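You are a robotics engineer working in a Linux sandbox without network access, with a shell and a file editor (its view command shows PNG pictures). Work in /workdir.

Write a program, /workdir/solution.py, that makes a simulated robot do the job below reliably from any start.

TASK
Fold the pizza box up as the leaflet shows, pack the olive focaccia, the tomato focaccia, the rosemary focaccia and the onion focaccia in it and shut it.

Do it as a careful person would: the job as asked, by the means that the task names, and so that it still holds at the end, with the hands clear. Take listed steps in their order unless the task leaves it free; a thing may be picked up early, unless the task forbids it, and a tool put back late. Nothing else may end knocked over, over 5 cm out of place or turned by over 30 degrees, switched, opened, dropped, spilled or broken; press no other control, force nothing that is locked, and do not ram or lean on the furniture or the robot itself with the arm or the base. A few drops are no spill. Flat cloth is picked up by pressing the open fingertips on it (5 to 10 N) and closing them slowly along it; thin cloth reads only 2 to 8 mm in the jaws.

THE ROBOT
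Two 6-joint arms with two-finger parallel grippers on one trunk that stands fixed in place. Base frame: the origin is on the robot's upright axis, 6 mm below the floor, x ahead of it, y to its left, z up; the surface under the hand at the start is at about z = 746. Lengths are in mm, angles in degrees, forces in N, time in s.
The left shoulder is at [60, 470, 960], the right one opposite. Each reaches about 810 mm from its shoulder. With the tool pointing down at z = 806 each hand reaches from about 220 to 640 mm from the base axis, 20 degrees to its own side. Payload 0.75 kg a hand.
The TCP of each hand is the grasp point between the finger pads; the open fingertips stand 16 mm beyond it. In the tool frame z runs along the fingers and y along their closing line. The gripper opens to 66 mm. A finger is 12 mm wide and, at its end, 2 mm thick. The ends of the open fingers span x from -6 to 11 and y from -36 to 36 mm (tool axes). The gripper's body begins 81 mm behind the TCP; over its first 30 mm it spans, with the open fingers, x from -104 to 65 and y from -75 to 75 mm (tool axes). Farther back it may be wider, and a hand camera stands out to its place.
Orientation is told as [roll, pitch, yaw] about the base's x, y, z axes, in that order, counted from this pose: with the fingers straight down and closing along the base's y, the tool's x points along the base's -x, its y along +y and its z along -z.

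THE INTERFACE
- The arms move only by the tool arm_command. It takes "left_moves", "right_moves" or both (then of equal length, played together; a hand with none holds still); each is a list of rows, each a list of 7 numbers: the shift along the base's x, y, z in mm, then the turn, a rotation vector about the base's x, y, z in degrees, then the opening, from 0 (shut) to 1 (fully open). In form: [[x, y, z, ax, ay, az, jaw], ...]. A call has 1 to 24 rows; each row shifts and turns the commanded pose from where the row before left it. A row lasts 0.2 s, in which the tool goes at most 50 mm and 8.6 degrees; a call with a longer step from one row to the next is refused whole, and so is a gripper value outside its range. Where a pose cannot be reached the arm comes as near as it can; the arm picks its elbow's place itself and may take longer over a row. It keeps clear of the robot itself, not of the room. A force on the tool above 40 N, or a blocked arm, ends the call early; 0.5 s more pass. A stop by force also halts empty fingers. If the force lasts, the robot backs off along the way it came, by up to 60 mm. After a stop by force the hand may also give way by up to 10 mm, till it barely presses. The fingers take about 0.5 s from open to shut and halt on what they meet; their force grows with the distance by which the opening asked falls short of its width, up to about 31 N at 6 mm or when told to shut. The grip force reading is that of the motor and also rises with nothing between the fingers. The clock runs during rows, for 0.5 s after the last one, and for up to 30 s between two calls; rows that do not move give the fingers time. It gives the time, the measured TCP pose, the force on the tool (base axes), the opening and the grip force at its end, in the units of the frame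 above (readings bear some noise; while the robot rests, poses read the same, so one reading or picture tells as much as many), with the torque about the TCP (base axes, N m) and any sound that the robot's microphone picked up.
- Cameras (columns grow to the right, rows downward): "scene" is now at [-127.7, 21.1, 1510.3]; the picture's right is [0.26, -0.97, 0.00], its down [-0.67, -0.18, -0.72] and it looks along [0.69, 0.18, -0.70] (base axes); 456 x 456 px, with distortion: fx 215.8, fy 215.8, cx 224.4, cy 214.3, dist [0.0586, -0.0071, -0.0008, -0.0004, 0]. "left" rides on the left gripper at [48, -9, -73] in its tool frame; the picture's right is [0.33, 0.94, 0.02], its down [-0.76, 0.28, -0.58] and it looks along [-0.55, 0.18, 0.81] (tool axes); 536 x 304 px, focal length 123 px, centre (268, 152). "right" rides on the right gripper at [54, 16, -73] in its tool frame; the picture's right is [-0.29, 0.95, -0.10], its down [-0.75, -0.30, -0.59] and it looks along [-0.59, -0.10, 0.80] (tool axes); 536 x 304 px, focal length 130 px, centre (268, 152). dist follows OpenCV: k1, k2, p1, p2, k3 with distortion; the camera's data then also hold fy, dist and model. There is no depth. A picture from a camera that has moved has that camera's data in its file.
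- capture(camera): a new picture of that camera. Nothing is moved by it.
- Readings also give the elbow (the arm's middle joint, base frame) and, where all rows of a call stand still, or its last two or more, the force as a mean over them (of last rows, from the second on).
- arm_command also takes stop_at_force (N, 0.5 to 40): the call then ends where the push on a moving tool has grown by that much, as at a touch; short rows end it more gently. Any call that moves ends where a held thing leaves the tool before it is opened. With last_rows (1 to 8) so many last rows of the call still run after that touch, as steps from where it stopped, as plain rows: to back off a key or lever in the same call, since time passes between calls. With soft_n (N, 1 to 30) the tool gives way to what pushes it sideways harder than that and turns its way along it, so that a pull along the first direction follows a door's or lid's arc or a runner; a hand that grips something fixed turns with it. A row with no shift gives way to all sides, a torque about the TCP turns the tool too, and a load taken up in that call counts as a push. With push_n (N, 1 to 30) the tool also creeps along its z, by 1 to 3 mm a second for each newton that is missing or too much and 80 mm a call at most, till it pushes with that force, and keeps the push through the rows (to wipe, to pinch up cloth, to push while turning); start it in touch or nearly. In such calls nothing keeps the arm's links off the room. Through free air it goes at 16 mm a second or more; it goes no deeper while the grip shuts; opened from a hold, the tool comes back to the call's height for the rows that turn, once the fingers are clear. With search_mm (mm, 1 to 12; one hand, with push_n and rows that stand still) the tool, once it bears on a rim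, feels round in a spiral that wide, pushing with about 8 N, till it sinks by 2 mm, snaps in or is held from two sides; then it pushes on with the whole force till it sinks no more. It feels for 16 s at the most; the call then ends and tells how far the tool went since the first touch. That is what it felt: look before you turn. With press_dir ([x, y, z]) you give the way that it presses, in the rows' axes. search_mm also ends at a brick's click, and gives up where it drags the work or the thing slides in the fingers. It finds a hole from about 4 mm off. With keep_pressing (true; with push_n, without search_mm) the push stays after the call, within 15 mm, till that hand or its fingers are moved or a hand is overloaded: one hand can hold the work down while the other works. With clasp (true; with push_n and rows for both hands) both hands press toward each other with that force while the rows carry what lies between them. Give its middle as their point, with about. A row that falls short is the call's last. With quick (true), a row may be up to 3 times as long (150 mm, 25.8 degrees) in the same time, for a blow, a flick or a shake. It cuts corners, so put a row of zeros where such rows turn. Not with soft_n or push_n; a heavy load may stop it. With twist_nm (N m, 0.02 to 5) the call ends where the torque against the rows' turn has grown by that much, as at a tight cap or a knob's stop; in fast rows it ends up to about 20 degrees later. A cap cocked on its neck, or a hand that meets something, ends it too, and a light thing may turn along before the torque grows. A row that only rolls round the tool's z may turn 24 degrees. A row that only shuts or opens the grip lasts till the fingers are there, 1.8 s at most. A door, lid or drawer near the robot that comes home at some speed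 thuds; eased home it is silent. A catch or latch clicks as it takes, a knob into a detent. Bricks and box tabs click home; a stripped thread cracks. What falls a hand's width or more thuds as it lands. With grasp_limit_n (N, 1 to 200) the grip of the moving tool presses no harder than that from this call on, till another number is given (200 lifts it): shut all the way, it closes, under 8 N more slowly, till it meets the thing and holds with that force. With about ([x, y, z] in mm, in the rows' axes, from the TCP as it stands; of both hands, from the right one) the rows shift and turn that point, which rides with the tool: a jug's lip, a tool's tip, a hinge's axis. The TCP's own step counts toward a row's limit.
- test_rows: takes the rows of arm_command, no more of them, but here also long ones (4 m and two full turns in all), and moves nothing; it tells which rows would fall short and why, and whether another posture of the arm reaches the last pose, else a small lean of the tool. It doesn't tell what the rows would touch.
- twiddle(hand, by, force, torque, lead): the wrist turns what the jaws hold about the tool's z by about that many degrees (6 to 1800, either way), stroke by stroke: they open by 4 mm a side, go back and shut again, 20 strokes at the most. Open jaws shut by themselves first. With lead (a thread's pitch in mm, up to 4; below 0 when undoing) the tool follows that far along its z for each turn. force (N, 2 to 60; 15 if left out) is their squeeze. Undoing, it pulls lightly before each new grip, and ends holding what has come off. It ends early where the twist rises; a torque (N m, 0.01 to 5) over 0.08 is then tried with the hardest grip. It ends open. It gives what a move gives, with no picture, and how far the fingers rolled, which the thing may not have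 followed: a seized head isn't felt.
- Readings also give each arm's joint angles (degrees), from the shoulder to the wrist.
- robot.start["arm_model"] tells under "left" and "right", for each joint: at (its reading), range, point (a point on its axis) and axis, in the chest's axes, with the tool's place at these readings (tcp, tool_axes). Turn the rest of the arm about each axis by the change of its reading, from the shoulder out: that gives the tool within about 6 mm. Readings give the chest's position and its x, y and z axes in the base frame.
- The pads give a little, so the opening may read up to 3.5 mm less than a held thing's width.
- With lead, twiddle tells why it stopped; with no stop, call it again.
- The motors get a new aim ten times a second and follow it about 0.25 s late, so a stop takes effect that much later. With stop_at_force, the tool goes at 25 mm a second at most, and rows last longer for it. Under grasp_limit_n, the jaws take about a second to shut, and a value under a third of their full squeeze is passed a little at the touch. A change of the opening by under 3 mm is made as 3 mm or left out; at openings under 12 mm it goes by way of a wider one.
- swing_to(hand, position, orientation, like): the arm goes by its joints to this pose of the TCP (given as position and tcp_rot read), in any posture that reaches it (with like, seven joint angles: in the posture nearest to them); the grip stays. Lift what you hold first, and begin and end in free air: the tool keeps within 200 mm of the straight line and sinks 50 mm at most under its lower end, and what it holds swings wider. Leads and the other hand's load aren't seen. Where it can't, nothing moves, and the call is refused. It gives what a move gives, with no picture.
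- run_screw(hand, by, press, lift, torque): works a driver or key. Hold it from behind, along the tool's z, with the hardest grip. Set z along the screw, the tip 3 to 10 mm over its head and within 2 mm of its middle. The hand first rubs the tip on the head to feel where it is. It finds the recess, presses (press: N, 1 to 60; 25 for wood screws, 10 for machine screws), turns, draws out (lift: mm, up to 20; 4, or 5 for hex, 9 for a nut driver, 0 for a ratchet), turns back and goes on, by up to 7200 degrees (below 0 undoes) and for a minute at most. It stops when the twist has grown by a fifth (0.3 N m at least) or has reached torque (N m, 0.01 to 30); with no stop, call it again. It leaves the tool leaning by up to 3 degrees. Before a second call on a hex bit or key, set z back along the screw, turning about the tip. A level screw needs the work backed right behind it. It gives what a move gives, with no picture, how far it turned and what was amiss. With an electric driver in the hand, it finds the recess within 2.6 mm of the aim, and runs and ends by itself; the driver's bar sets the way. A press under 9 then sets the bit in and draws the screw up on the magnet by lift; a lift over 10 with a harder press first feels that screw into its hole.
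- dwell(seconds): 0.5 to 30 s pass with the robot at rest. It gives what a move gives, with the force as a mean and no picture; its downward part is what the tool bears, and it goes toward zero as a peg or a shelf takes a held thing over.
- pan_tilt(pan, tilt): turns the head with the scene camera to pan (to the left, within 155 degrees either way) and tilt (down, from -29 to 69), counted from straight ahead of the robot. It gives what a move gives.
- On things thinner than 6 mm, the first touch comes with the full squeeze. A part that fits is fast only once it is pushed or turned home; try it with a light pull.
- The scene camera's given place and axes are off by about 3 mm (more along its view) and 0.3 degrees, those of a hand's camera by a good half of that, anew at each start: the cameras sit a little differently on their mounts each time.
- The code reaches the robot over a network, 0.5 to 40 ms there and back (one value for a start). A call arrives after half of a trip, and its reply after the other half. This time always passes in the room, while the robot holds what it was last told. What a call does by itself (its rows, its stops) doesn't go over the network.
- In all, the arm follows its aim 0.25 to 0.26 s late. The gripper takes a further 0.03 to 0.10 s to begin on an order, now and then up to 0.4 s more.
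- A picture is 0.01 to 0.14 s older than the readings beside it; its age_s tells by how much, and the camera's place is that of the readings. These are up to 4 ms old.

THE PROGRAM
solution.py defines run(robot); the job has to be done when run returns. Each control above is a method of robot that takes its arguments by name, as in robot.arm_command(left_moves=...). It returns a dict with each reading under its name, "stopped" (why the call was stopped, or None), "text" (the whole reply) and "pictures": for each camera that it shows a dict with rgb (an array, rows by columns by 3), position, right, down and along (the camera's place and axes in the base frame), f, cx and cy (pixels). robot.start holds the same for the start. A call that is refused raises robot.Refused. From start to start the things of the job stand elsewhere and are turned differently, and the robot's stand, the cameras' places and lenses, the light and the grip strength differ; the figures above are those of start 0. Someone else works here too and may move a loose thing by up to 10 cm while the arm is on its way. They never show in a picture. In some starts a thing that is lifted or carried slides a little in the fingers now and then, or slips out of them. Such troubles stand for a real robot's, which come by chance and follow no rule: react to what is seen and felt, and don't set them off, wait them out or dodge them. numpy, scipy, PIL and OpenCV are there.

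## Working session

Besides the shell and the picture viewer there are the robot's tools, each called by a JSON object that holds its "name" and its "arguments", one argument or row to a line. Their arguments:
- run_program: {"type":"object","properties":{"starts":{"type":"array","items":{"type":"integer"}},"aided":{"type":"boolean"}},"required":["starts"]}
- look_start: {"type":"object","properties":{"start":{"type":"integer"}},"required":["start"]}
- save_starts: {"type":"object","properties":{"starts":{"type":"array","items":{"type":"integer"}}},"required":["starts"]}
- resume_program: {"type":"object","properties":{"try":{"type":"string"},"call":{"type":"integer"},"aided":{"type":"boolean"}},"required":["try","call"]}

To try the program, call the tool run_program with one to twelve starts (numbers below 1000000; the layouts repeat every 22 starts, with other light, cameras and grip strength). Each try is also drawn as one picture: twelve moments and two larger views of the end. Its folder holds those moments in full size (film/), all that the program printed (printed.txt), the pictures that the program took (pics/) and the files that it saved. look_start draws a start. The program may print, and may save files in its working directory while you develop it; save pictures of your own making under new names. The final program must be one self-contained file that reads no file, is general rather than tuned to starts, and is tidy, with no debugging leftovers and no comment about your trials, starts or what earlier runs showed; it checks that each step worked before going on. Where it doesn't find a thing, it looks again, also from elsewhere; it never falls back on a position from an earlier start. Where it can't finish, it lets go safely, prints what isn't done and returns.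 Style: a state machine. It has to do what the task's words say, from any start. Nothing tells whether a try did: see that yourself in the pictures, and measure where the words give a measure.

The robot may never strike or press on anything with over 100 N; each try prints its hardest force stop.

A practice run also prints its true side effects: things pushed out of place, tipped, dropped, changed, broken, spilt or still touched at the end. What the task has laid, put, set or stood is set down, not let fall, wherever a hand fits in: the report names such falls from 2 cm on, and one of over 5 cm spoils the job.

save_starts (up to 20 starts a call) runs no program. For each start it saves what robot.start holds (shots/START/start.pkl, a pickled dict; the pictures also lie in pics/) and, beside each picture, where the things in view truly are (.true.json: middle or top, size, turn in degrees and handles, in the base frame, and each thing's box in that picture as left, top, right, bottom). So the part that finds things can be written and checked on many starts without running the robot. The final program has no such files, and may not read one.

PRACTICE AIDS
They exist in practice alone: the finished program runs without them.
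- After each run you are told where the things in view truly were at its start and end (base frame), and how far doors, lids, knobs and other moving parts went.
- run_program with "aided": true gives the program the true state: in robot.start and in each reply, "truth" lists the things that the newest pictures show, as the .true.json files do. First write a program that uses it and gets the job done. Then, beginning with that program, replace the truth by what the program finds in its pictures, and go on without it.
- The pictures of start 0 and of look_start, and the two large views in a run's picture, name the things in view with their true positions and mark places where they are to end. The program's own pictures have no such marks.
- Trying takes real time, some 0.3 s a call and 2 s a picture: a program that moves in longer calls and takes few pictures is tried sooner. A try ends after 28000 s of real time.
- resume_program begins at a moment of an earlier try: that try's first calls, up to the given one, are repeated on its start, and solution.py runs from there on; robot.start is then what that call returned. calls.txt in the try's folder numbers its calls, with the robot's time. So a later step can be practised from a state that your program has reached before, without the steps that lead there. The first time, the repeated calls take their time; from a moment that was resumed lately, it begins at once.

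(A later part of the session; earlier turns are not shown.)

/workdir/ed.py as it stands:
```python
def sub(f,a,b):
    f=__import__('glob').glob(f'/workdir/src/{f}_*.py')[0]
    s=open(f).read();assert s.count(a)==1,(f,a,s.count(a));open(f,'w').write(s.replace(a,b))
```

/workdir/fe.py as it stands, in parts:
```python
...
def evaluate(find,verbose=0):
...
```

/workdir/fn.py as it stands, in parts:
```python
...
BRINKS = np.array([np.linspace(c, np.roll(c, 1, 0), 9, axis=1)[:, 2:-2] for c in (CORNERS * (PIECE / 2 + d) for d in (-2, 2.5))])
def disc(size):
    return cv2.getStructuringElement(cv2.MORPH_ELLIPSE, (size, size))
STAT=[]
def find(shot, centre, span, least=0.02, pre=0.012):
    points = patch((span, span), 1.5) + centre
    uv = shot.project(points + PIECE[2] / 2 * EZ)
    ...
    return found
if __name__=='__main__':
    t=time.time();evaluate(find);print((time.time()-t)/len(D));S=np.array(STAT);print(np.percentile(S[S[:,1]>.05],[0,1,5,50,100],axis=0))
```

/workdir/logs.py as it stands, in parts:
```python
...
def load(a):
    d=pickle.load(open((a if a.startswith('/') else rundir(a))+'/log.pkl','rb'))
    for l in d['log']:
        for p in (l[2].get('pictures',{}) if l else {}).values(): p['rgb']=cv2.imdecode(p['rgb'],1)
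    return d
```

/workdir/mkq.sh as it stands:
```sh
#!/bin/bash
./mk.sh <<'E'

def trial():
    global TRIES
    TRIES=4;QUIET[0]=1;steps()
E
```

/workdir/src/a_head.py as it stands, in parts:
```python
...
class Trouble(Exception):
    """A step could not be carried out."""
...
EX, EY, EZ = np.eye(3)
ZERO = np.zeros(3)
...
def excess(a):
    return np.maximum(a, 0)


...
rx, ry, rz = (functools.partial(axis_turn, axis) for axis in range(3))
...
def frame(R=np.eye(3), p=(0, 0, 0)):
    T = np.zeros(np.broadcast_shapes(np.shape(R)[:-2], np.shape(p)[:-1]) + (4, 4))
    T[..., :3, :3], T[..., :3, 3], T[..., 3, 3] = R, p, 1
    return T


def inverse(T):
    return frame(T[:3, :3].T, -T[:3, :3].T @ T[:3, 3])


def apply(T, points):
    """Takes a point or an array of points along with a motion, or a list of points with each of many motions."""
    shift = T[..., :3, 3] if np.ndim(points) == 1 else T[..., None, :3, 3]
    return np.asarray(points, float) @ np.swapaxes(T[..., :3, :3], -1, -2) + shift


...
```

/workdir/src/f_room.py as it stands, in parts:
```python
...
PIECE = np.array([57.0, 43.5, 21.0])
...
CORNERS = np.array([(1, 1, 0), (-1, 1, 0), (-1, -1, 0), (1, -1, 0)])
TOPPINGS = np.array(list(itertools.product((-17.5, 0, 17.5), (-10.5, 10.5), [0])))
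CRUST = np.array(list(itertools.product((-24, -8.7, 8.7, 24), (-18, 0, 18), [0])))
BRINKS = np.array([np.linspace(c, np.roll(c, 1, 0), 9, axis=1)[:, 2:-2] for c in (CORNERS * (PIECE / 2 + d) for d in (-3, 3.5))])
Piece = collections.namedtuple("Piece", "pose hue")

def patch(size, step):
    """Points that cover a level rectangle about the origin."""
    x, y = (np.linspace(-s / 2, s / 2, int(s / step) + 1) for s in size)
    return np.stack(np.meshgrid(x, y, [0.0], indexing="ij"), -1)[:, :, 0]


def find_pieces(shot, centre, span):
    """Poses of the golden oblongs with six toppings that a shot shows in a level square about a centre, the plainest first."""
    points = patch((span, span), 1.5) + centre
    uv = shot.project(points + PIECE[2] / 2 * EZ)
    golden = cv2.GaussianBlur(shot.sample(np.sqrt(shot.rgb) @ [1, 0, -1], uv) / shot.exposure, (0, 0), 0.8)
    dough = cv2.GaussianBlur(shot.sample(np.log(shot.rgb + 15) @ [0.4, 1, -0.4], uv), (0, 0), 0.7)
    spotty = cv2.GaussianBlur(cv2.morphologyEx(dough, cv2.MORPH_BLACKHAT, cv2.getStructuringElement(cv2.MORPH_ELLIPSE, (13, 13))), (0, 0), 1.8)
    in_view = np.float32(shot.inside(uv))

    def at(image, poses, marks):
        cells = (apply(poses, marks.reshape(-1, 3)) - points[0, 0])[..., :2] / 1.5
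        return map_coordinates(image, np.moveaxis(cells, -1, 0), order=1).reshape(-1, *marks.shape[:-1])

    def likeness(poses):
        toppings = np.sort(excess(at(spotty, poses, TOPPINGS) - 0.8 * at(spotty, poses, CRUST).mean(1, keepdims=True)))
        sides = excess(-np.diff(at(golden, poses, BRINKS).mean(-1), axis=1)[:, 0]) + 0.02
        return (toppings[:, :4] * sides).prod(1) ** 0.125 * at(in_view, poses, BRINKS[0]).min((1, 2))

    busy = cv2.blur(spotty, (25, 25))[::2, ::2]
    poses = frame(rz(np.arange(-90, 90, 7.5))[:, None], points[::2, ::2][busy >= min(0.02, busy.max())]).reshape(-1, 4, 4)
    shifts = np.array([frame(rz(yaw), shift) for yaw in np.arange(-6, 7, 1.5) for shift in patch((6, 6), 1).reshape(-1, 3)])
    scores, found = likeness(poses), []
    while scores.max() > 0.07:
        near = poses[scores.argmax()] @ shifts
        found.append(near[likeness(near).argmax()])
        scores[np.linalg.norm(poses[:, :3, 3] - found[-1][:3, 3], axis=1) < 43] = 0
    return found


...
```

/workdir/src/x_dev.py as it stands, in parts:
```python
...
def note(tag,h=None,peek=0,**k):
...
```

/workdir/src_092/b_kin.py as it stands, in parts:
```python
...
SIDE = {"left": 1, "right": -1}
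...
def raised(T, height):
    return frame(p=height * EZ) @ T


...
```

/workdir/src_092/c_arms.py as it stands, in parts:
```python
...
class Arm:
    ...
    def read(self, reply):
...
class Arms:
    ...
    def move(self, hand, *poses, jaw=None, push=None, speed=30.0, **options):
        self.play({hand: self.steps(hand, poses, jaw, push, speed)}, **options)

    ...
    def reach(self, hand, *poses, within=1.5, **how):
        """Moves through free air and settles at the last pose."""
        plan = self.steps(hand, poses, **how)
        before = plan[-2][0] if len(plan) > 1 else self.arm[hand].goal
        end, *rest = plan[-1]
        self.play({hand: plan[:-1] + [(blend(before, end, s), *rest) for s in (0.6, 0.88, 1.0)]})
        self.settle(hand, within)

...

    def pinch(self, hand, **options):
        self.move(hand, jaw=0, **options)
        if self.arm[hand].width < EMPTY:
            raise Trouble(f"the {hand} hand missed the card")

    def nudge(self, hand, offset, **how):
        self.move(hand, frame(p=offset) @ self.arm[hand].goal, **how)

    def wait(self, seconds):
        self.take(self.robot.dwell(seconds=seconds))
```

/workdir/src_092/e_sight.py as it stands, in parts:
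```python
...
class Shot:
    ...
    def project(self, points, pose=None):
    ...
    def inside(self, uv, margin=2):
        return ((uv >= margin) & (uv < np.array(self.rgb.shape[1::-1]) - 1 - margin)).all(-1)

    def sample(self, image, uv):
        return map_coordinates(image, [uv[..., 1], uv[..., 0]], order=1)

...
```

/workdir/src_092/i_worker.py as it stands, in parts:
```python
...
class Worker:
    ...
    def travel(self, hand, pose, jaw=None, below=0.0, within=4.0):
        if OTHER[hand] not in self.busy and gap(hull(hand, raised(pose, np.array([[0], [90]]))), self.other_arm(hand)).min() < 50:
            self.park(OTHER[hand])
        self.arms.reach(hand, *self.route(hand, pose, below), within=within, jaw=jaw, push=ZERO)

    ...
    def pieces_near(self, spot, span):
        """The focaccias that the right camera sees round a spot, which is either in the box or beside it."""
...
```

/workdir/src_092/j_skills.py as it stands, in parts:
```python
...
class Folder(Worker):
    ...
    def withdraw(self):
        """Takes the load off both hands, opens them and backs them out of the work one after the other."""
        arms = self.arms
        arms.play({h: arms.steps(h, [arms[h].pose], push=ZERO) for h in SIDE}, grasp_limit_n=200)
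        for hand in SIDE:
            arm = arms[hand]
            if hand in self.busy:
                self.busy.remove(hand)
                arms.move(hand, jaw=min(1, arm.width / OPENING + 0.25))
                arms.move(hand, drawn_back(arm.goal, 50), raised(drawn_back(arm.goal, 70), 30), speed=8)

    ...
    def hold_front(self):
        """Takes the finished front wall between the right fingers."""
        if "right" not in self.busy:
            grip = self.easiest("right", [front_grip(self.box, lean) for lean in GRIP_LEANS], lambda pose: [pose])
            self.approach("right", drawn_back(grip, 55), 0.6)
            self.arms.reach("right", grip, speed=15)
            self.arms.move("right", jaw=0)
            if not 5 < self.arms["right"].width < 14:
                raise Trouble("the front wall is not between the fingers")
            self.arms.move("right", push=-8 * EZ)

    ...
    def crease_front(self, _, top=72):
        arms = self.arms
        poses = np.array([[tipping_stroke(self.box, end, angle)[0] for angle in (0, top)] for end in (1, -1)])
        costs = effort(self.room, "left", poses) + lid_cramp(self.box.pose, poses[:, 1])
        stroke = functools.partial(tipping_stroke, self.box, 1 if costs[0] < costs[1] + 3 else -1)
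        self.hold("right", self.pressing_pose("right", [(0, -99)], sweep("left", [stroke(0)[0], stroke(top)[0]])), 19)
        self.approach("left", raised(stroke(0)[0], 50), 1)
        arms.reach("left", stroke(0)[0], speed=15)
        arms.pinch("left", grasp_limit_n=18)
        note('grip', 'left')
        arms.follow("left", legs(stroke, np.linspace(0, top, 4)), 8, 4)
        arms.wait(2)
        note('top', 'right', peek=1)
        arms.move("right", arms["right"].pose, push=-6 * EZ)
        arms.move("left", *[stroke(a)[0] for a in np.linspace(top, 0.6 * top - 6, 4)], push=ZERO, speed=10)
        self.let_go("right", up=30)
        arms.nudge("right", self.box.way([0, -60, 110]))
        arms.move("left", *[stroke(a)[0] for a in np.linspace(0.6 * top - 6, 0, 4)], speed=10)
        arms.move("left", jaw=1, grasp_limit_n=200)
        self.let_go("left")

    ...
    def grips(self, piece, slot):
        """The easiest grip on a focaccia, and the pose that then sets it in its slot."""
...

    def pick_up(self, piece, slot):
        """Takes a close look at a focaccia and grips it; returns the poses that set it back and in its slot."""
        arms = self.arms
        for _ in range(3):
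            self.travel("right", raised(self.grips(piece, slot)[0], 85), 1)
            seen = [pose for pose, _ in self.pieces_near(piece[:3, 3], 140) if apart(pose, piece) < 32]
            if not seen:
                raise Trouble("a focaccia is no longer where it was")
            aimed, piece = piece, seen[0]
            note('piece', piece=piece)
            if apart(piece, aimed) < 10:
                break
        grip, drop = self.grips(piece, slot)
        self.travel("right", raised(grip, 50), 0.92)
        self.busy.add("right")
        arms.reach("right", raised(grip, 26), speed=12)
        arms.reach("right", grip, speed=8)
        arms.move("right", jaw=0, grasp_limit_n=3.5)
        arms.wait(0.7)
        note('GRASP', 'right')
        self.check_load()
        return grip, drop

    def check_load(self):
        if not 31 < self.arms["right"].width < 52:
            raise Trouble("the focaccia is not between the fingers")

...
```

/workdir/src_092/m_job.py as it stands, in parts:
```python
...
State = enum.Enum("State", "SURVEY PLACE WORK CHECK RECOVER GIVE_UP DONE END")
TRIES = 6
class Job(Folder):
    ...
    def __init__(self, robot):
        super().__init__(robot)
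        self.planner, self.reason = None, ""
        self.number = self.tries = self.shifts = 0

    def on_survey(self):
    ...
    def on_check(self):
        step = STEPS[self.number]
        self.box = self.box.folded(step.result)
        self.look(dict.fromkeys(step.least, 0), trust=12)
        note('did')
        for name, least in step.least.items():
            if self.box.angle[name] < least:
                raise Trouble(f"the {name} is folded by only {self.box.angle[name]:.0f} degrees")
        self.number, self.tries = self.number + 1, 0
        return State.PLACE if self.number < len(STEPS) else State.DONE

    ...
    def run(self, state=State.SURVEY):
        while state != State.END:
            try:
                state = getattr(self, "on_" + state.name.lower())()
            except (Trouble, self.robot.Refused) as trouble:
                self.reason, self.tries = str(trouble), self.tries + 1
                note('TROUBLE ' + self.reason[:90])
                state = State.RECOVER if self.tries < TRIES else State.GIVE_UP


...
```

View /workdir/pics/m.png

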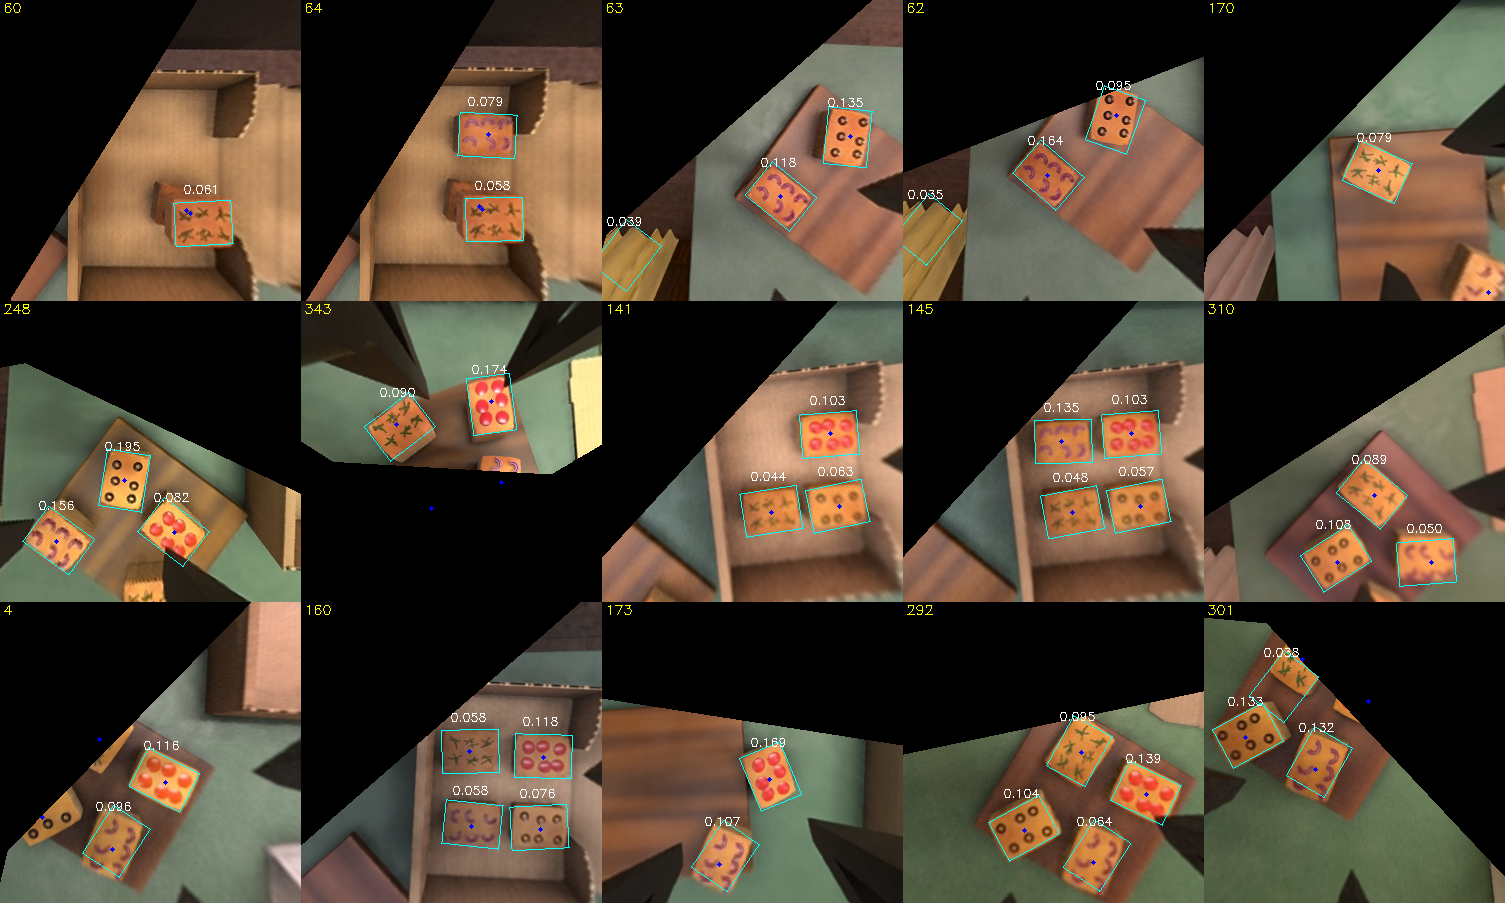

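```bash
cd /workdir; cat > fn2.py <<'E'
from fn import *
def old(shot,c,span): return [(0.1,p) for p in find_pieces(shot,c,span)]
def mk(sizes,csizes=(1.0,),least=.03,pre=.012,step=7.5,fy=6):
  def find(shot, centre, span):
    points = patch((span, span), 1.5) + centre
    uv = shot.project(points + PIECE[2] / 2 * EZ)
    golden = cv2.GaussianBlur(shot.sample(np.sqrt(shot.rgb) @ [0.625, 0.375, -0.78], uv) / shot.exposure, (0, 0), 0.7)
    filled = cv2.morphologyEx(golden, cv2.MORPH_CLOSE, disc(9))
    dough = cv2.GaussianBlur(shot.sample(np.log(shot.rgb + 15) @ [0, 1, -0.4], uv), (0, 0), 0.7)
    spotty = cv2.blur(cv2.morphologyEx(dough, cv2.MORPH_BLACKHAT, disc(7)), (7, 7))
    in_view = np.float32(shot.inside(uv))
    def at(image, poses, marks):
        cells = (apply(poses, marks.reshape(-1, 3)) - points[0, 0])[..., :2] / 1.5
        return map_coordinates(image, np.moveaxis(cells, -1, 0), order=1).reshape(-1, *marks.shape[:-1])
    def likeness(poses, size=1.0):
        rim, around = np.moveaxis(at(golden, poses, size * BRINKS).mean(-1), 1, 0)
        core = at(filled, poses, 1.2 * size * TOPPINGS).min(1, keepdims=True)
        outline = ((excess(core - around) + 0.004) * (excess(rim - around) + 0.004)).prod(1) ** 0.0625
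        toppings = np.sort(excess(at(spotty, poses, size * TOPPINGS)))[:, :2].prod(1) ** 0.25
        return outline * toppings * at(in_view, poses, BRINKS[0]).min((1, 2))
    busy = cv2.blur(spotty, (19, 19))[::2, ::2]
    poses = frame(rz(np.arange(-90, 90, step))[:, None], points[::2, ::2][busy >= min(pre, busy.max())]).reshape(-1, 4, 4)
    shifts = np.array([frame(rz(yaw), shift) for yaw in np.arange(-fy, fy+1, 1.5) for shift in patch((8, 8), 1).reshape(-1, 3)])
    scores, found = np.max([likeness(poses,s) for s in csizes],0), []
    while scores.max() > least:
        near = poses[scores.argmax()] @ shifts
        fine=sizes(lambda s:likeness(near,s))
        found.append((scores.max(),near[fine.argmax()]))
        scores[np.linalg.norm(poses[:, :3, 3] - found[-1][1][:3, 3], axis=1) < 43] = 0
    return found
  return find
V={'old':old,
 'one':mk(lambda f:f(1.)),
 'sum2':mk(lambda f:f(.96)+f(1.05),fy=9),
 'sum3':mk(lambda f:f(.95)+f(1.02)+f(1.1),fy=9),
 'max3':mk(lambda f:np.max([f(.95),f(1.02),f(1.1)],0),fy=9),
 'c104':mk(lambda f:f(.95)+f(1.02)+f(1.1),(1.04,),fy=9),
 }
def go(k):
    import io,contextlib
    o=io.StringIO()
    with contextlib.redirect_stdout(o): evaluate(V[k])
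    return k+' '+o.getvalue()
if __name__=='__main__':
    from multiprocessing import Pool
    with Pool(2) as p:
        for r in p.imap(go,sys.argv[1:] or V): print(r,flush=True)
E
OMP_NUM_THREADS=1 timeout 570 python3 fn2.py
```

```text
old n 428 miss [(60, 'to'), (64, 'to'), (96, 'on'), (279, 'on')] 
 tp [(0.1, 0, 'ro'), (0.1, 0, 'to'), (0.1, 1, 'ol'), (0.1, 1, 'ro'), (0.1, 2, 'ol'), (0.1, 2, 'on')] 
 fp [(0.1, 380), (0.1, 369), (0.1, 367), (0.1, 366), (0.1, 363), (0.1, 343)] 
 err [[1.7, 3.4, 11.0], [1.3, 3.0, 8.2], [1.5, 3.7, 7.5]] [173, 302]

one n 430 miss [(60, 'to'), (64, 'to')] 
 tp [(0.038, 310, 'on'), (0.043, 141, 'ro'), (0.044, 303, 'on'), (0.047, 145, 'ro'), (0.051, 2, 'on'), (0.052, 6, 'on')] 
 fp [(0.031, 63)] 
 err [[1.8, 3.9, 11.6], [1.2, 3.3, 7.4], [1.9, 4.7, 13.4]] [10, 63, 173, 292, 301]

sum2 n 430 miss [(60, 'to'), (64, 'to')] 
 tp [(0.038, 310, 'on'), (0.043, 141, 'ro'), (0.044, 303, 'on'), (0.047, 145, 'ro'), (0.051, 2, 'on'), (0.052, 6, 'on')] 
 fp [(0.031, 63)] 
 err [[1.9, 3.9, 11.1], [1.2, 3.3, 7.4], [1.9, 4.5, 13.3]] [4, 9, 10, 59, 63, 160, 173, 244, 292, 334]

sum3 n 430 miss [(60, 'to'), (64, 'to')] 
 tp [(0.038, 310, 'on'), (0.043, 141, 'ro'), (0.044, 303, 'on'), (0.047, 145, 'ro'), (0.051, 2, 'on'), (0.052, 6, 'on')] 
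 fp [(0.031, 63)] 
 err [[1.8, 3.9, 10.1], [1.2, 3.3, 7.4], [1.9, 4.9, 14.8]] [4, 6, 9, 10, 59, 63, 160, 164, 173, 244, 292, 293, 297, 301, 302, 334]

max3 n 430 miss [(60, 'to'), (64, 'to')] 
 tp [(0.038, 310, 'on'), (0.043, 141, 'ro'), (0.044, 303, 'on'), (0.047, 145, 'ro'), (0.051, 2, 'on'), (0.052, 6, 'on')] 
 fp [(0.031, 63)] 
 err [[1.8, 3.9, 11.1], [1.2, 3.3, 7.4], [2.0, 4.6, 13.4]] [4, 6, 9, 10, 63, 156, 160, 173, 292, 301, 302, 310]

c104 n 430 miss [(60, 'to'), (64, 'to')] 
 tp [(0.04, 141, 'ro'), (0.043, 145, 'ro'), (0.044, 25, 'ro'), (0.045, 310, 'on'), (0.046, 303, 'on'), (0.048, 96, 'on')] 
 fp [(0.039, 63), (0.034, 62)] 
 err [[1.7, 3.8, 10.6], [1.3, 3.3, 7.4], [1.9, 4.6, 11.9]] [4, 59, 160, 164, 173, 180, 244, 292, 301, 302, 334]
```

```bash
cd /workdir; cat > fn3.py <<'E'
import fn2
from fn2 import *
def br(n,cut,ds): return np.array([np.linspace(c, np.roll(c, 1, 0), n, axis=1)[:, cut:n-cut] for c in (CORNERS * (PIECE / 2 + d) for d in ds)])
W={'9,1':br(9,1,(-2,2.5)),'7,1':br(7,1,(-2,2.5)),'9,1,w':br(9,1,(-3,3)),'11,1':br(11,1,(-2.5,2.5))}
def go2(k):
    fn2.BRINKS=W[k];return k+' '+go('one')
if __name__=='__main__':
    from multiprocessing import Pool
    with Pool(2) as p:
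        for r in p.imap(go2,W): print(r,flush=True)
E
OMP_NUM_THREADS=1 timeout 570 python3 fn3.py
```

```text
9,1 one n 430 miss [(60, 'to'), (64, 'to')] 
 tp [(0.042, 310, 'on'), (0.043, 141, 'ro'), (0.045, 303, 'on'), (0.047, 145, 'ro'), (0.053, 193, 'ro'), (0.053, 88, 'on')] 
 fp [] 
 err [[1.7, 3.8, 11.1], [1.2, 3.3, 7.4], [1.9, 4.7, 13.4]] [2, 3, 4, 6, 10, 63, 173, 292, 293, 297, 301, 302, 334]

7,1 one n 430 miss [(60, 'to'), (64, 'to')] 
 tp [(0.041, 310, 'on'), (0.043, 141, 'ro'), (0.045, 303, 'on'), (0.047, 145, 'ro'), (0.052, 88, 'on'), (0.053, 193, 'ro')] 
 fp [(0.031, 170)] 
 err [[1.7, 3.8, 11.1], [1.2, 3.3, 7.4], [1.9, 4.6, 14.8]] [4, 6, 10, 173, 292, 293, 297, 318, 334]

9,1,w one n 430 miss [(60, 'to'), (64, 'to')] 
 tp [(0.047, 141, 'ro'), (0.047, 310, 'on'), (0.049, 303, 'on'), (0.05, 145, 'ro'), (0.056, 96, 'on'), (0.057, 156, 'on')] 
 fp [(0.034, 170)] 
 err [[1.7, 3.8, 11.0], [1.2, 3.2, 7.4], [1.8, 4.7, 14.8]] [2, 3, 4, 6, 10, 173, 226, 292, 293, 297, 301, 302]

11,1 one n 430 miss [(60, 'to'), (64, 'to')] 
 tp [(0.043, 310, 'on'), (0.045, 141, 'ro'), (0.046, 303, 'on'), (0.048, 145, 'ro'), (0.054, 88, 'on'), (0.054, 193, 'ro')] 
 fp [(0.033, 170)] 
 err [[1.7, 3.9, 11.0], [1.2, 3.3, 7.4], [1.9, 4.6, 13.4]] [2, 3, 4, 6, 9, 10, 173, 292, 293, 297, 301, 302]
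```

```bash
cd /workdir; cat > fn4.py <<'E'
from fn import *
def br(n,cut,ds): return np.array([np.linspace(c, np.roll(c, 1, 0), n, axis=1)[:, cut:n-cut] for c in (CORNERS * (PIECE / 2 + d) for d in ds)])
BRINKS=br(9,1,(-3,3))
def mk(mode,least=.033,pre=.012):
  def find(shot, centre, span):
    points = patch((span, span), 1.5) + centre
    uv = shot.project(points + PIECE[2] / 2 * EZ)
    golden = cv2.GaussianBlur(shot.sample(np.sqrt(shot.rgb) @ [0.625, 0.375, -0.78], uv) / shot.exposure, (0, 0), 0.7)
    filled = cv2.morphologyEx(golden, cv2.MORPH_CLOSE, disc(9))
    dough = cv2.GaussianBlur(shot.sample(np.log(shot.rgb + 15) @ [0, 1, -0.4], uv), (0, 0), 0.7)
    spotty = cv2.blur(cv2.morphologyEx(dough, cv2.MORPH_BLACKHAT, disc(7)), (7, 7))
    in_view = np.float32(shot.inside(uv))
    def at(image, poses, marks):
        cells = (apply(poses, marks.reshape(-1, 3)) - points[0, 0])[..., :2] / 1.5
        return map_coordinates(image, np.moveaxis(cells, -1, 0), order=1).reshape(-1, *marks.shape[:-1])
    def likeness(poses, mode=0):
        rim, around = np.moveaxis(at(golden, poses, BRINKS).mean(-1), 1, 0)
        core = at(filled, poses, 1.2 * TOPPINGS).min(1, keepdims=True)
        t=np.sort(excess(at(spotty, poses, TOPPINGS)))
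        if mode==1: return (rim-around).sum(1)
        if mode==2: return (excess(rim - around) + 0.02).prod(1)**.25*t.mean(1)
        if mode==3: return (at(filled, poses, BRINKS[0]).mean(-1)-around).sum(1)
        if mode==4: return (rim-around).sum(1)*t.mean(1)**.5
        outline = ((excess(core - around) + 0.004) * (excess(rim - around) + 0.004)).prod(1) ** 0.0625
        return outline * t[:, :2].prod(1) ** 0.25 * at(in_view, poses, BRINKS[0]).min((1, 2))
    busy = cv2.blur(spotty, (19, 19))[::2, ::2]
    poses = frame(rz(np.arange(-90, 90, 7.5))[:, None], points[::2, ::2][busy >= min(pre, busy.max())]).reshape(-1, 4, 4)
    shifts = np.array([frame(rz(yaw), shift) for yaw in np.arange(-12, 13, 1.5) for shift in patch((8, 8), 1).reshape(-1, 3)])
    scores, found = likeness(poses), []
    while scores.max() > least:
        near = poses[scores.argmax()] @ shifts
        found.append((scores.max(),near[likeness(near,mode).argmax()]))
        scores[np.linalg.norm(poses[:, :3, 3] - found[-1][1][:3, 3], axis=1) < 43] = 0
    return found
  return find
def go(k):
    import io,contextlib
    o=io.StringIO()
    with contextlib.redirect_stdout(o): evaluate(mk(k))
    return f'{k} '+o.getvalue()
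if __name__=='__main__':
    from multiprocessing import Pool
    with Pool(2) as p:
        for r in p.imap(go,[1,2,3,4]): print(r,flush=True)
E
OMP_NUM_THREADS=1 timeout 570 python3 fn4.py
```

```text
1 n 430 miss [(60, 'to'), (64, 'to')] 
 tp [(0.047, 141, 'ro'), (0.047, 310, 'on'), (0.049, 303, 'on'), (0.05, 145, 'ro'), (0.056, 96, 'on'), (0.057, 156, 'on')] 
 fp [(0.034, 170)] 
 err [[2.3, 4.7, 11.7], [1.4, 3.5, 6.9], [0.7, 1.9, 14.9]] [2, 292]

2 n 430 miss [(60, 'to'), (64, 'to')] 
 tp [(0.047, 141, 'ro'), (0.047, 310, 'on'), (0.049, 303, 'on'), (0.05, 145, 'ro'), (0.056, 96, 'on'), (0.057, 156, 'on')] 
 fp [(0.034, 170)] 
 err [[1.9, 3.8, 9.8], [1.2, 3.0, 7.4], [1.1, 2.9, 13.3]] [2, 4, 6, 292, 293, 297, 301]

3 n 430 miss [(60, 'to'), (64, 'to')] 
 tp [(0.047, 141, 'ro'), (0.047, 310, 'on'), (0.049, 303, 'on'), (0.05, 145, 'ro'), (0.056, 96, 'on'), (0.057, 156, 'on')] 
 fp [(0.034, 170)] 
 err [[2.5, 4.8, 11.7], [1.4, 3.6, 6.9], [0.8, 1.9, 7.4]] [336]

4 n 430 miss [(60, 'to'), (64, 'to')] 
 tp [(0.047, 141, 'ro'), (0.047, 310, 'on'), (0.049, 303, 'on'), (0.05, 145, 'ro'), (0.056, 96, 'on'), (0.057, 156, 'on')] 
 fp [(0.034, 170)] 
 err [[2.0, 3.9, 9.7], [1.3, 3.1, 7.4], [1.0, 2.2, 13.4]] [2, 6, 292]
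```

```bash
cd /workdir; sed -i 's/        if mode==4: /        if mode==5: return (at(filled, poses, BRINKS[0]).mean(-1)-around).sum(1)*t.mean(1)**.5\n        if mode==6: return (at(filled, poses, BRINKS[0]).mean(-1)-around).sum(1)*t.mean(1)\n        if mode==4: /; s/\[1,2,3,4\]/[5,6]/' fn4.py; OMP_NUM_THREADS=1 timeout 570 python3 fn4.py; grep -n "piece_grip\|def slot" -A6 src/g_strokes.py | head -50; cat src/x_dev.py
```

```text
5 n 430 miss [(60, 'to'), (64, 'to')] 
 tp [(0.047, 141, 'ro'), (0.047, 310, 'on'), (0.049, 303, 'on'), (0.05, 145, 'ro'), (0.056, 96, 'on'), (0.057, 156, 'on')] 
 fp [(0.034, 170)] 
 err [[2.0, 3.9, 9.7], [1.3, 3.0, 7.4], [1.0, 2.3, 10.4]] [2, 6, 292, 293]

6 n 430 miss [(60, 'to'), (64, 'to')] 
 tp [(0.047, 141, 'ro'), (0.047, 310, 'on'), (0.049, 303, 'on'), (0.05, 145, 'ro'), (0.056, 96, 'on'), (0.057, 156, 'on')] 
 fp [(0.034, 170)] 
 err [[1.9, 3.8, 8.7], [1.2, 2.9, 7.4], [1.1, 2.9, 8.9]] [2, 6, 292, 293]

149:def piece_grip(piece, pitch, roll=0.0):
150-    """The fingers are on the long sides of a focaccia, their tips swung by pitch toward its x and by roll toward its y."""
151-    depth = PIECE[2] / 2 - 3.5 - 5 * abs(sind(pitch)) - 25 * abs(sind(roll))
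152-    return piece @ tip_at([-pitch / 4, 0, -depth], rx(roll) @ ry(-pitch) @ DOWN)
153-
154-
155:def slot_pose(box, slot):
156-    return box.pose @ frame(rz(90), [*slot, (CARD + PIECE[2]) / 2])
157-
158-
159:def slot_pitches(slot):
160-    """How far the fingers can lean in a slot without touching the front wall."""
161-    return (0, 5, 10, 15) + (21, 27) * (slot[1] > 0)
162-
163-
164-def viewing_pose(target, R, distance):
165-    """The hand's camera sees the target from a distance, clear of the fingers."""
def wrap(a, period=360.0):
    return (a + period / 2) % period - period / 2
_furnish=Room.furnish
def _f(self,pieces):
    self.pieces=pieces;_furnish(self,pieces)
Room.furnish=_f
import pickle
np.set_printoptions(precision=0,suppress=True,linewidth=200)
SH={'front wall':'front','wall top':'top','inner wall':'inner','left front ear':'near front ear','right front ear':'far front ear','left side':'near side','right side':'far side','back wall':'back','left back ear':'near back ear','right back ear':'far back ear','lid':'lid','left lid wing':'near wing','right lid wing':'far wing','lid flap':'flap'}
def short(k): return ''.join(w[0] for w in k.split()) if ' ' in k else k
PIV={'front':(0,-81.5),'near side':(-101.5,0),'far side':(101.5,0),'back':(0,81.5)}
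class Spy:
    def __init__(s,r):
        s.r=r;s.start=r.start;s.Refused=r.Refused;s.last=r.start;s.truth=[];s.log=[];s.n=0;s.things={};s.angles={};s.pose=None;s.tr(r.start);s.said={}
    def tr(s,o):
        if 'truth' not in o: return
        s.truth=o['truth'];s.angles.update({SH[t['name'][10:]]:t['now'] for t in s.truth if 'now' in t})
        T={t['name']:t for t in s.truth};s.things.update(T)
        if 'pizza box' not in T: return
        b=T['pizza box'];A=[(0,0)];B=[b['centre'][:2]];s.tilt=b['tilt']
        for n,t in T.items():
            k=SH.get(n[10:])
            if k in PIV: A.append(PIV[k]);B.append(t['pivot'][:2])
        A=np.array(A);B=np.array(B);a=A-A.mean(0);c=B-B.mean(0)
        s.yaw=y=atan2d((a[:,0]*c[:,1]-a[:,1]*c[:,0]).sum(),(a*c).sum()) if len(A)>2 else b['yaw']
        s.pose=frame(rz(y),[*(B.mean(0)-rz(y)[:2,:2]@A.mean(0)),b['centre'][2]-.3])
        if 'pizza box lid' in T and 'pizza box back wall' not in T:
            p=apply(inverse(s.pose),T['pizza box lid']['pivot']);s.angles['back']=atan2d(p[2],p[1]-81.5)
            p=apply(inverse(s.pose),T['pizza box lid']['centre']);l=s.angles['lid'];s.angles['back']=atan2d(p[2],p[1]-81.5)-atan2d(76.4*sind(l),48.2+76.4*cosd(l))
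    def __getattr__(s,n):
        def f(**kw):
            o=getattr(s.r,n)(**kw);s.n+=1
            if 'left_position' in o: s.last=o
            s.tr(o)
            for k,v in o.items():
                if not any(w in k for w in('left_','right_','chest','head','allow','truth','pictures','text','taken','so far')) and k not in('t','stopped'): say(f'   !! {s.n} {k} {v}')
            s.log.append((n,kw,{k:v for k,v in o.items() if k!='text'},s.last,s.pose,dict(s.angles)));return o
        return f
    def state(s):
        ch={k:v for k,v in s.angles.items() if abs(v-s.said.get(k,0))>=1};s.said.update(ch)
        return (f"{s.pose[:2,3]}y{s.yaw:.0f}"+(f" tilt{s.tilt:.0f} " if s.tilt>.5 else ' ') if s.pose is not None else '')+' '.join(f'{short(k)}={v:.0f}' for k,v in sorted(ch.items()))
LOUD=[0];QUIET=[0];PEEK=[0];AID=[0];DETAIL=[];LOOKS=[];SHOTS={};OFF=[np.eye(4)]
def say(t,loud=0):
    t=' '.join(t.replace('. ',' ').replace('.]',']').split()).replace('[ ','[');DETAIL.append(t)
    if loud or LOUD[0]: print(t)
def food(): return {n[:2]:(OFF[0]@frame(rz(t['yaw']),t['centre']),t) for n,t in S.things.items() if n.endswith('focaccia') and 'goal' not in n}
def note(tag,h=None,peek=0,**k):
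    t=''
    if peek and PEEK[0]: S.capture(camera=OTHER[h]);S.capture(camera='scene') if PEEK[0]>1 else 0
    if tag is not None and not isinstance(tag,str): tag=str(tag)
    if tag=='shot': k['shot'].n=S.n;SHOTS[S.n]=dict(pose=k['shot'].pose,robot=J.arms.balls(),food=food(),level=J.box.pose[2,3]);return
    if tag=='calibrated':
        x=k['x'];B=J.box.pose@frame(rz(x[3]),x[:3])
        if S.pose is not None: OFF[0]=B@inverse(S.pose);t=f'off{B[:3,3]-S.pose[:3,3]}'
        say(f"#{S.n} CAL {t} L{x[10:16]} R{x[22:28]} {np.percentile(np.abs(np.concatenate(k['misses'])),70):.2f}",1);return
    if tag=='mark':
        A.wait(.5);mark()
        if J.number>=LAST[0]: raise Halt
        return
    if tag=='did': S.said.update(dict.fromkeys(STEPS[J.number].result,999));tag=f'DID {J.number} {STEPS[J.number].skill}'
    if tag in('look','glance'):
        true=Box(OFF[0]@S.pose,S.angles) if S.pose is not None else None
        LOOKS.append(dict(n=[s.n for s in k['shots']],expect=(J.box.pose,J.box.angle),true=true and (true.pose,true.angle),tilt=getattr(S,'tilt',0),busy=set(J.busy),step=J.number,tag=tag,doubtful=k['doubtful'],trust=k['trust'],est=(k['box'].pose,k['box'].angle)))
        B=k['box'];t=f"#{S.n} {tag} m{k['match']:.2f} "
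        if true:
            E=inverse(true.pose)@B.pose;t+=f"e{E[:2,3]}{atan2d(E[1,0],E[0,0]):.1f} "+' '.join(f'{short(n)}={B.angle[n]:.0f}/{true.angle[n]:.0f}' for n in PANELS if abs(B.angle[n]-true.angle[n])>6 and true.angle[n]>-5)
            if AID[0]: true.pose[2,3]=J.box.pose[2,3];B.pose,B.angle=true.pose,true.angle
        else: t+=f"{B.pose[:2,3]}{B.yaw():.0f} "+' '.join(f'{short(n)}={B.angle[n]:.0f}' for n in [*k['doubtful'],*B.springy()])
        say(t)
        return
    if tag=='piece':
        P=k.pop('piece');N,(F,_)=min(food().items() or [('?',(P,0))],key=lambda f:apart(f[1][0],P));D=inverse(F)@P;t=f'{N} err{D[:3,3]} {wrap(atan2d(D[1,0],D[0,0]),180):.0f}'
    if k.pop('food',0):
        for n,(F,tr) in food().items():
            D=inverse(J.box.pose)@F
            if abs(D[1,3])<120: t+=f" {n}{D[:3,3]}{wrap(atan2d(D[1,0],D[0,0])-90,180):.0f}"+(f"t{tr['tilt']}" if tr['tilt'] else '')
    if h:
        a=J.arms[h];B=inverse(J.box.pose);t+=f'{h[0]}{apply(B,a.tip())} off{apply(B,a.tip())-apply(B@a.goal,TIP)} F{B[:3,:3]@a.force} w{a.width:.0f}'
    t+=''.join(f' {a}={np.round(b,1)}' for a,b in k.items())
    say(f'#{S.n} {tag} {t} {S.state()}',tag[:2].isupper() and tag not in('GRASP','SET') and (not QUIET[0] or tag[:3]=='TRO'))
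MARKS={}
def mark():
    MARKS[S.n]=pickle.dumps(dict(arms={h:A[h].__dict__ for h in SIDE},box=(J.box.pose,J.box.angle),off=OFF[0],angles=S.angles,things=S.things,pose=S.pose,
        job={k:v for k,v in J.__dict__.items() if k not in('robot','arms','box','room','planner')},room={k:v for k,v in J.room.__dict__.items() if k not in('distance',)}))
RESUME=None
def run(robot):
    global S,A,J
    import zlib,base64
    S=Spy(robot);J=Job(S);A=J.arms
    if RESUME:
        m=pickle.loads(zlib.decompress(base64.b85decode(RESUME[1])));S.n=RESUME[0];S.log=[None]*S.n
        for h in SIDE: A[h].__dict__.update(m['arms'][h])
        J.box=Box(*m['box']);OFF[0]=m['off'];S.angles=m['angles'];S.said=dict(S.angles);S.things=m['things'];S.pose=m['pose'];J.__dict__.update(m['job'])
        J.room=Room.__new__(Room);J.room.__dict__.update(m['room']);J.room.furnish(J.room.pieces)
    try: trial()
    except Trouble as e: S.capture(camera='scene');note('TROUBLE '+str(e)[:90])
    finally:
        if QUIET[0]: print([l for l in DETAIL if ' DID ' in l or ' CAL ' in l][-1:])
        for l in S.log:
            for p in (l[2].get('pictures',{}) if l else {}).values(): p['rgb']=cv2.imencode('.png',p['rgb'])[1]
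        pickle.dump(dict(log=S.log,looks=LOOKS,shots=SHOTS,marks={n:zlib.compress(m) for n,m in MARKS.items()}),open('log.pkl','wb'));open('detail.txt','w').write('\n'.join(DETAIL)+'\n')
class Halt(Exception): pass
LAST=[99]
def steps(last=99):
    LAST[0]=last
    if J.room: J.planner=Planner(J.room)
    try: J.run(State.PLACE if J.room else State.SURVEY)
    except Halt: pass
```

```bash
cd /workdir; grep -n "EMPTY" src/*.py | head -3; ls runs | tail -30; python3 - <<'E'
import glob,pickle
for f in sorted(glob.glob('runs/0[89]*_start*/log.pkl'))[-40:]:
    try: L=pickle.load(open(f,'rb'))['log']
    except Exception as e: continue
    L=[l for l in L if l]
    # last calls where the right jaw is 0
    w=[(l[3]['right_grip_width']) for l in L[-45:] if l[0]=='arm_command' and 'right_moves' in l[1] and l[1]['right_moves'][-1][6]==0]
    print(f,w)
E
```

```text
src/b_kin.py:12:OPENING, EMPTY = 66.0, 0.6
src/c_arms.py:145:                if not slip or self.arm[slip[2]].width < EMPTY:
src/c_arms.py:210:        if self.arm[hand].width < EMPTY:
091_start32
092_start110
092_start111
092_start112
092_start113
092_start114
092_start115
092_start116
092_start117
092_start118
092_start119
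092_start120
093_start111
094_start111
095_start111
096_start114
097_start114
098_start114
099_start118
100_start111
100_start114
100_start220
100_start222
100_start223
100_start225
100_start226
100_start227
100_start228
100_start229
100_start230
runs/080_start0/log.pkl []
runs/080_start1/log.pkl []
runs/080_start2/log.pkl []
runs/080_start4/log.pkl []
runs/081_start0/log.pkl [0.0, 0.0, 0.0]
runs/081_start1/log.pkl [0.0, 0.0, 0.0, 0.0, 0.0, 0.0, 0.0, 0.0, 0.0]
runs/081_start2/log.pkl [1.8, 1.8]
runs/081_start4/log.pkl [8.4, 8.4]
runs/082_start22/log.pkl [31.3, 14.9]
runs/082_start23/log.pkl [2.0, 2.0]
runs/082_start25/log.pkl [0.0, 0.0, 0.0, 0.0, 0.0, 0.0, 0.0, 0.0, 0.0, 0.0, 0.0, 0.0, 0.0]
runs/082_start27/log.pkl [0.0, 0.0, 0.0, 0.0, 0.0, 0.0, 0.0]
runs/082_start29/log.pkl [0.0, 0.0, 0.0, 0.0, 0.0, 0.0, 0.0, 0.0, 0.0, 0.0, 0.0, 0.0, 0.0, 0.0]
runs/082_start37/log.pkl [0.0, 0.0, 0.0, 0.0, 0.0, 0.0, 0.0, 0.0, 0.0, 0.0, 0.0, 0.0, 0.0, 0.0]
runs/083_start44/log.pkl [37.5, 37.5, 37.5, 37.5, 37.5, 37.5, 37.5, 37.5]
runs/083_start47/log.pkl [40.3, 40.3, 40.3, 40.3, 40.3, 40.3, 40.3, 40.3]
runs/083_start49/log.pkl [39.0, 39.0, 38.8, 38.8, 38.8, 38.8, 38.8]
runs/083_start51/log.pkl [39.8, 39.6, 39.6, 39.6, 39.6, 39.6, 39.6, 39.6]
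runs/083_start59/log.pkl [1.7, 1.7]
runs/084_start28/log.pkl [2.1, 2.1]
runs/084_start31/log.pkl [2.1, 2.1]
runs/084_start36/log.pkl [2.0, 2.0]
runs/084_start43/log.pkl [1.8, 1.8]
runs/085_start30/log.pkl [1.9, 1.9]
runs/085_start33/log.pkl [1.9, 1.8]
runs/085_start34/log.pkl [2.0, 2.0]
runs/085_start66/log.pkl [1.9, 1.9]
runs/087_start66/log.pkl [0.0, 0.0, 0.0, 0.0, 0.0, 0.0, 0.0, 0.0, 0.0, 0.0, 0.0, 0.0, 0.0, 0.0, 0.0, 0.0, 0.0, 0.0, 0.0, 0.0, 0.0, 0.0, 0.0, 0.0, 0.0, 0.0, 0.0, 0.0, 0.0, 0.0, 0.0, 0.0]
runs/088_start49/log.pkl [0.0, 0.0, 0.0, 0.0, 0.0, 0.0, 0.0, 0.0, 0.0, 0.0, 0.0, 0.0, 0.0, 0.0, 0.0, 0.0, 0.0, 0.0, 0.0, 0.0, 0.0, 0.0, 0.0, 0.0, 0.0, 0.0, 0.0, 0.0, 0.0, 0.0, 0.0]
runs/089_start49/log.pkl [0.0, 0.0, 0.0, 0.0, 0.0, 0.0, 0.0, 0.0, 0.0, 0.0, 0.0, 0.0, 0.0, 0.0, 0.0, 0.0, 0.0, 0.0, 0.0, 0.0, 0.0, 0.0, 0.0, 0.0, 0.0, 0.0, 0.0, 0.0, 0.0, 0.0, 0.0, 0.0]
runs/090_start32/log.pkl [2.1, 2.1]
runs/090_start35/log.pkl [1.8, 1.8]
runs/090_start40/log.pkl [1.8, 1.8]
runs/090_start41/log.pkl [1.9, 1.9]
runs/090_start45/log.pkl [1.7, 1.7]
runs/090_start71/log.pkl [1.8, 1.8]
runs/091_start32/log.pkl []
```

```bash
cd /workdir; python3 - <<'E'
from ed import sub
sub('f','''CRUST = np.array(list(itertools.product((-24, -8.7, 8.7, 24), (-18, 0, 18), [0])))
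BRINKS = np.array([np.linspace(c, np.roll(c, 1, 0), 9, axis=1)[:, 2:-2] for c in (CORNERS * (PIECE / 2 + d) for d in (-3, 3.5))])
''','''BRINKS = np.array([np.linspace(c, np.roll(c, 1, 0), 9, axis=1)[:, 1:-1] for c in (CORNERS * (PIECE / 2 + d) for d in (-3, 3))])
''')
sub('f','''def find_pieces(''','''def disc(size):
    return cv2.getStructuringElement(cv2.MORPH_ELLIPSE, (size, size))


def find_pieces(''')
sub('f','''    golden = cv2.GaussianBlur(shot.sample(np.sqrt(shot.rgb) @ [1, 0, -1], uv) / shot.exposure, (0, 0), 0.8)
    dough = cv2.GaussianBlur(shot.sample(np.log(shot.rgb + 15) @ [0.4, 1, -0.4], uv), (0, 0), 0.7)
    spotty = cv2.GaussianBlur(cv2.morphologyEx(dough, cv2.MORPH_BLACKHAT, cv2.getStructuringElement(cv2.MORPH_ELLIPSE, (13, 13))), (0, 0), 1.8)
''','''    golden = cv2.GaussianBlur(shot.sample(np.sqrt(shot.rgb) @ [0.62, 0.38, -0.78], uv) / shot.exposure, (0, 0), 0.7)
    bare = cv2.morphologyEx(golden, cv2.MORPH_CLOSE, disc(9))
    dough = cv2.GaussianBlur(shot.sample(np.log(shot.rgb + 15) @ [0, 1, -0.4], uv), (0, 0), 0.7)
    spotty = cv2.blur(cv2.morphologyEx(dough, cv2.MORPH_BLACKHAT, disc(7)), (7, 7))
''')
sub('f','''        toppings = np.sort(excess(at(spotty, poses, TOPPINGS) - 0.8 * at(spotty, poses, CRUST).mean(1, keepdims=True)))
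        sides = excess(-np.diff(at(golden, poses, BRINKS).mean(-1), axis=1)[:, 0]) + 0.02
        return (toppings[:, :4] * sides).prod(1) ** 0.125 * at(in_view, poses, BRINKS[0]).min((1, 2))

    busy = cv2.blur(spotty, (25, 25))[::2, ::2]
    poses = frame(rz(np.arange(-90, 90, 7.5))[:, None], points[::2, ::2][busy >= min(0.02, busy.max())]).reshape(-1, 4, 4)
    shifts = np.array([frame(rz(yaw), shift) for yaw in np.arange(-6, 7, 1.5) for shift in patch((6, 6), 1).reshape(-1, 3)])
    scores, found = likeness(poses), []
    while scores.max() > 0.07:
        near = poses[scores.argmax()] @ shifts
        found.append(near[likeness(near).argmax()])
''','''        rim, around = np.moveaxis(at(golden, poses, BRINKS).mean(-1), 1, 0)
        core = at(bare, poses, 1.2 * TOPPINGS).min(1, keepdims=True)
        outline = ((excess(core - around) + 0.004) * (excess(rim - around) + 0.004)).prod(1) ** 0.25
        toppings = np.sort(excess(at(spotty, poses, TOPPINGS)))[:, :2].prod(1)
        return (outline * toppings) ** 0.25 * at(in_view, poses, BRINKS[0]).min((1, 2))

    def fit(poses):
        edges = at(bare, poses, BRINKS[0]) - at(golden, poses, BRINKS[1])
        return edges.mean((1, 2)) * excess(at(spotty, poses, TOPPINGS)).mean(1) ** 0.7

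    busy = cv2.blur(spotty, (19, 19))[::2, ::2]
    poses = frame(rz(np.arange(-90, 90, 7.5))[:, None], points[::2, ::2][busy >= min(0.012, busy.max())]).reshape(-1, 4, 4)
    shifts = np.array([frame(rz(yaw), shift) for yaw in np.arange(-12, 13, 1.5) for shift in patch((8, 8), 1).reshape(-1, 3)])
    scores, found = likeness(poses), []
    while scores.max() > 0.035:
        near = poses[scores.argmax()] @ shifts
        found.append(near[fit(near).argmax()])
''')
sub('c','''    def pinch(self, hand, **options):
        self.move(hand, jaw=0, **options)
''','''    def pinch(self, hand, force=200):
        self.move(hand, jaw=0, grasp_limit_n=force)
''')
sub('j','''push=ZERO) for h in SIDE}, grasp_limit_n=200)''','''push=ZERO) for h in SIDE})''')
sub('j','''arms.pinch("left", grasp_limit_n=18)''','''arms.pinch("left", 18)''')
sub('j','''        arms.move("right", jaw=0)
        arms.move("right", push=-12 * EZ)''','''        arms.pinch("right")
        arms.move("right", push=-12 * EZ)''')
a=open('src/j_skills.py').read()
i,j=a.index('    def pick_up('),a.index('    def check_load(')
a=a[:i]+'''    def sight(self, piece, within):
        """Finds a focaccia again in a closer view; its corners must lie within so many millimetres of where they were."""
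        for pose, _ in self.pieces_near(piece[:3, 3], 140):
            for twin in (pose, pose @ frame(rz(180))):
                if np.linalg.norm(apply(twin - piece, CORNERS * PIECE / 2)[:, :2], axis=1).max() < within:
                    note('piece', piece=twin, moved=np.linalg.norm(apply(twin - piece, CORNERS * PIECE / 2)[:, :2], axis=1).max())
                    return twin
        raise Trouble("a focaccia is no longer where it was")

    def pick_up(self, piece, slot):
        """Closes in on a focaccia under the camera and grips it gently; returns the poses that set it back and in its slot."""
        arms, arm = self.arms, self.arms["right"]
        grip, drop = self.grips(piece, slot)
        hold = inverse(piece) @ grip
        self.travel("right", raised(grip, 85), 0.92)
        piece = self.sight(piece, 24)
        self.busy.add("right")
        arms.reach("right", raised(piece @ hold, 60), raised(piece @ hold, 34), speed=12)
        grip = self.sight(piece, 9) @ hold
        arms.reach("right", raised(grip, 26), speed=8)
        arms.reach("right", grip, speed=8)
        back = arm.pose
        arms.move("right", jaw=0, grasp_limit_n=3.5)
        for _ in range(6):
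            arms.wait(0.7)
            if arm.width < PIECE[1] + 2:
                break
            arms.nudge("right", 3 * EZ)
        note('GRASP', 'right')
        self.check_load()
        return back, drop

'''+a[j:]
open('src/j_skills.py','w').write(a)
sub('m','''        self.number = self.tries = self.shifts = 0
''','''        self.number = self.shifts = 0
''')
sub('m','''        self.number, self.tries = self.number + 1, 0
''','''        self.number += 1
''')
sub('m','''        while state != State.END:
''','''        tries = collections.Counter()
        while state != State.END:
''')
sub('m','''                self.reason, self.tries = str(trouble), self.tries + 1
''','''                self.reason, progress = str(trouble), (self.number, len(self.filled))
                tries[progress] += 1
''')
sub('m','self.tries < TRIES','tries[progress] < TRIES')
E
./mkq.sh; cat mk.sh; cat runs/092_start110/printed.txt
```

```text
#!/bin/bash
cd /workdir; cat src/[a-x]_*.py - > solution.py; python3 -m py_compile solution.py
Starting over with raising the far side because stopped in row 3 (right hand): the arm was blocked (hand on something outside); the commanded pose is now the measured one.
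Starting over with creasing the front wall because the front is folded by only 14 degrees.
The box is folded, holds the four focaccias and is shut.
```

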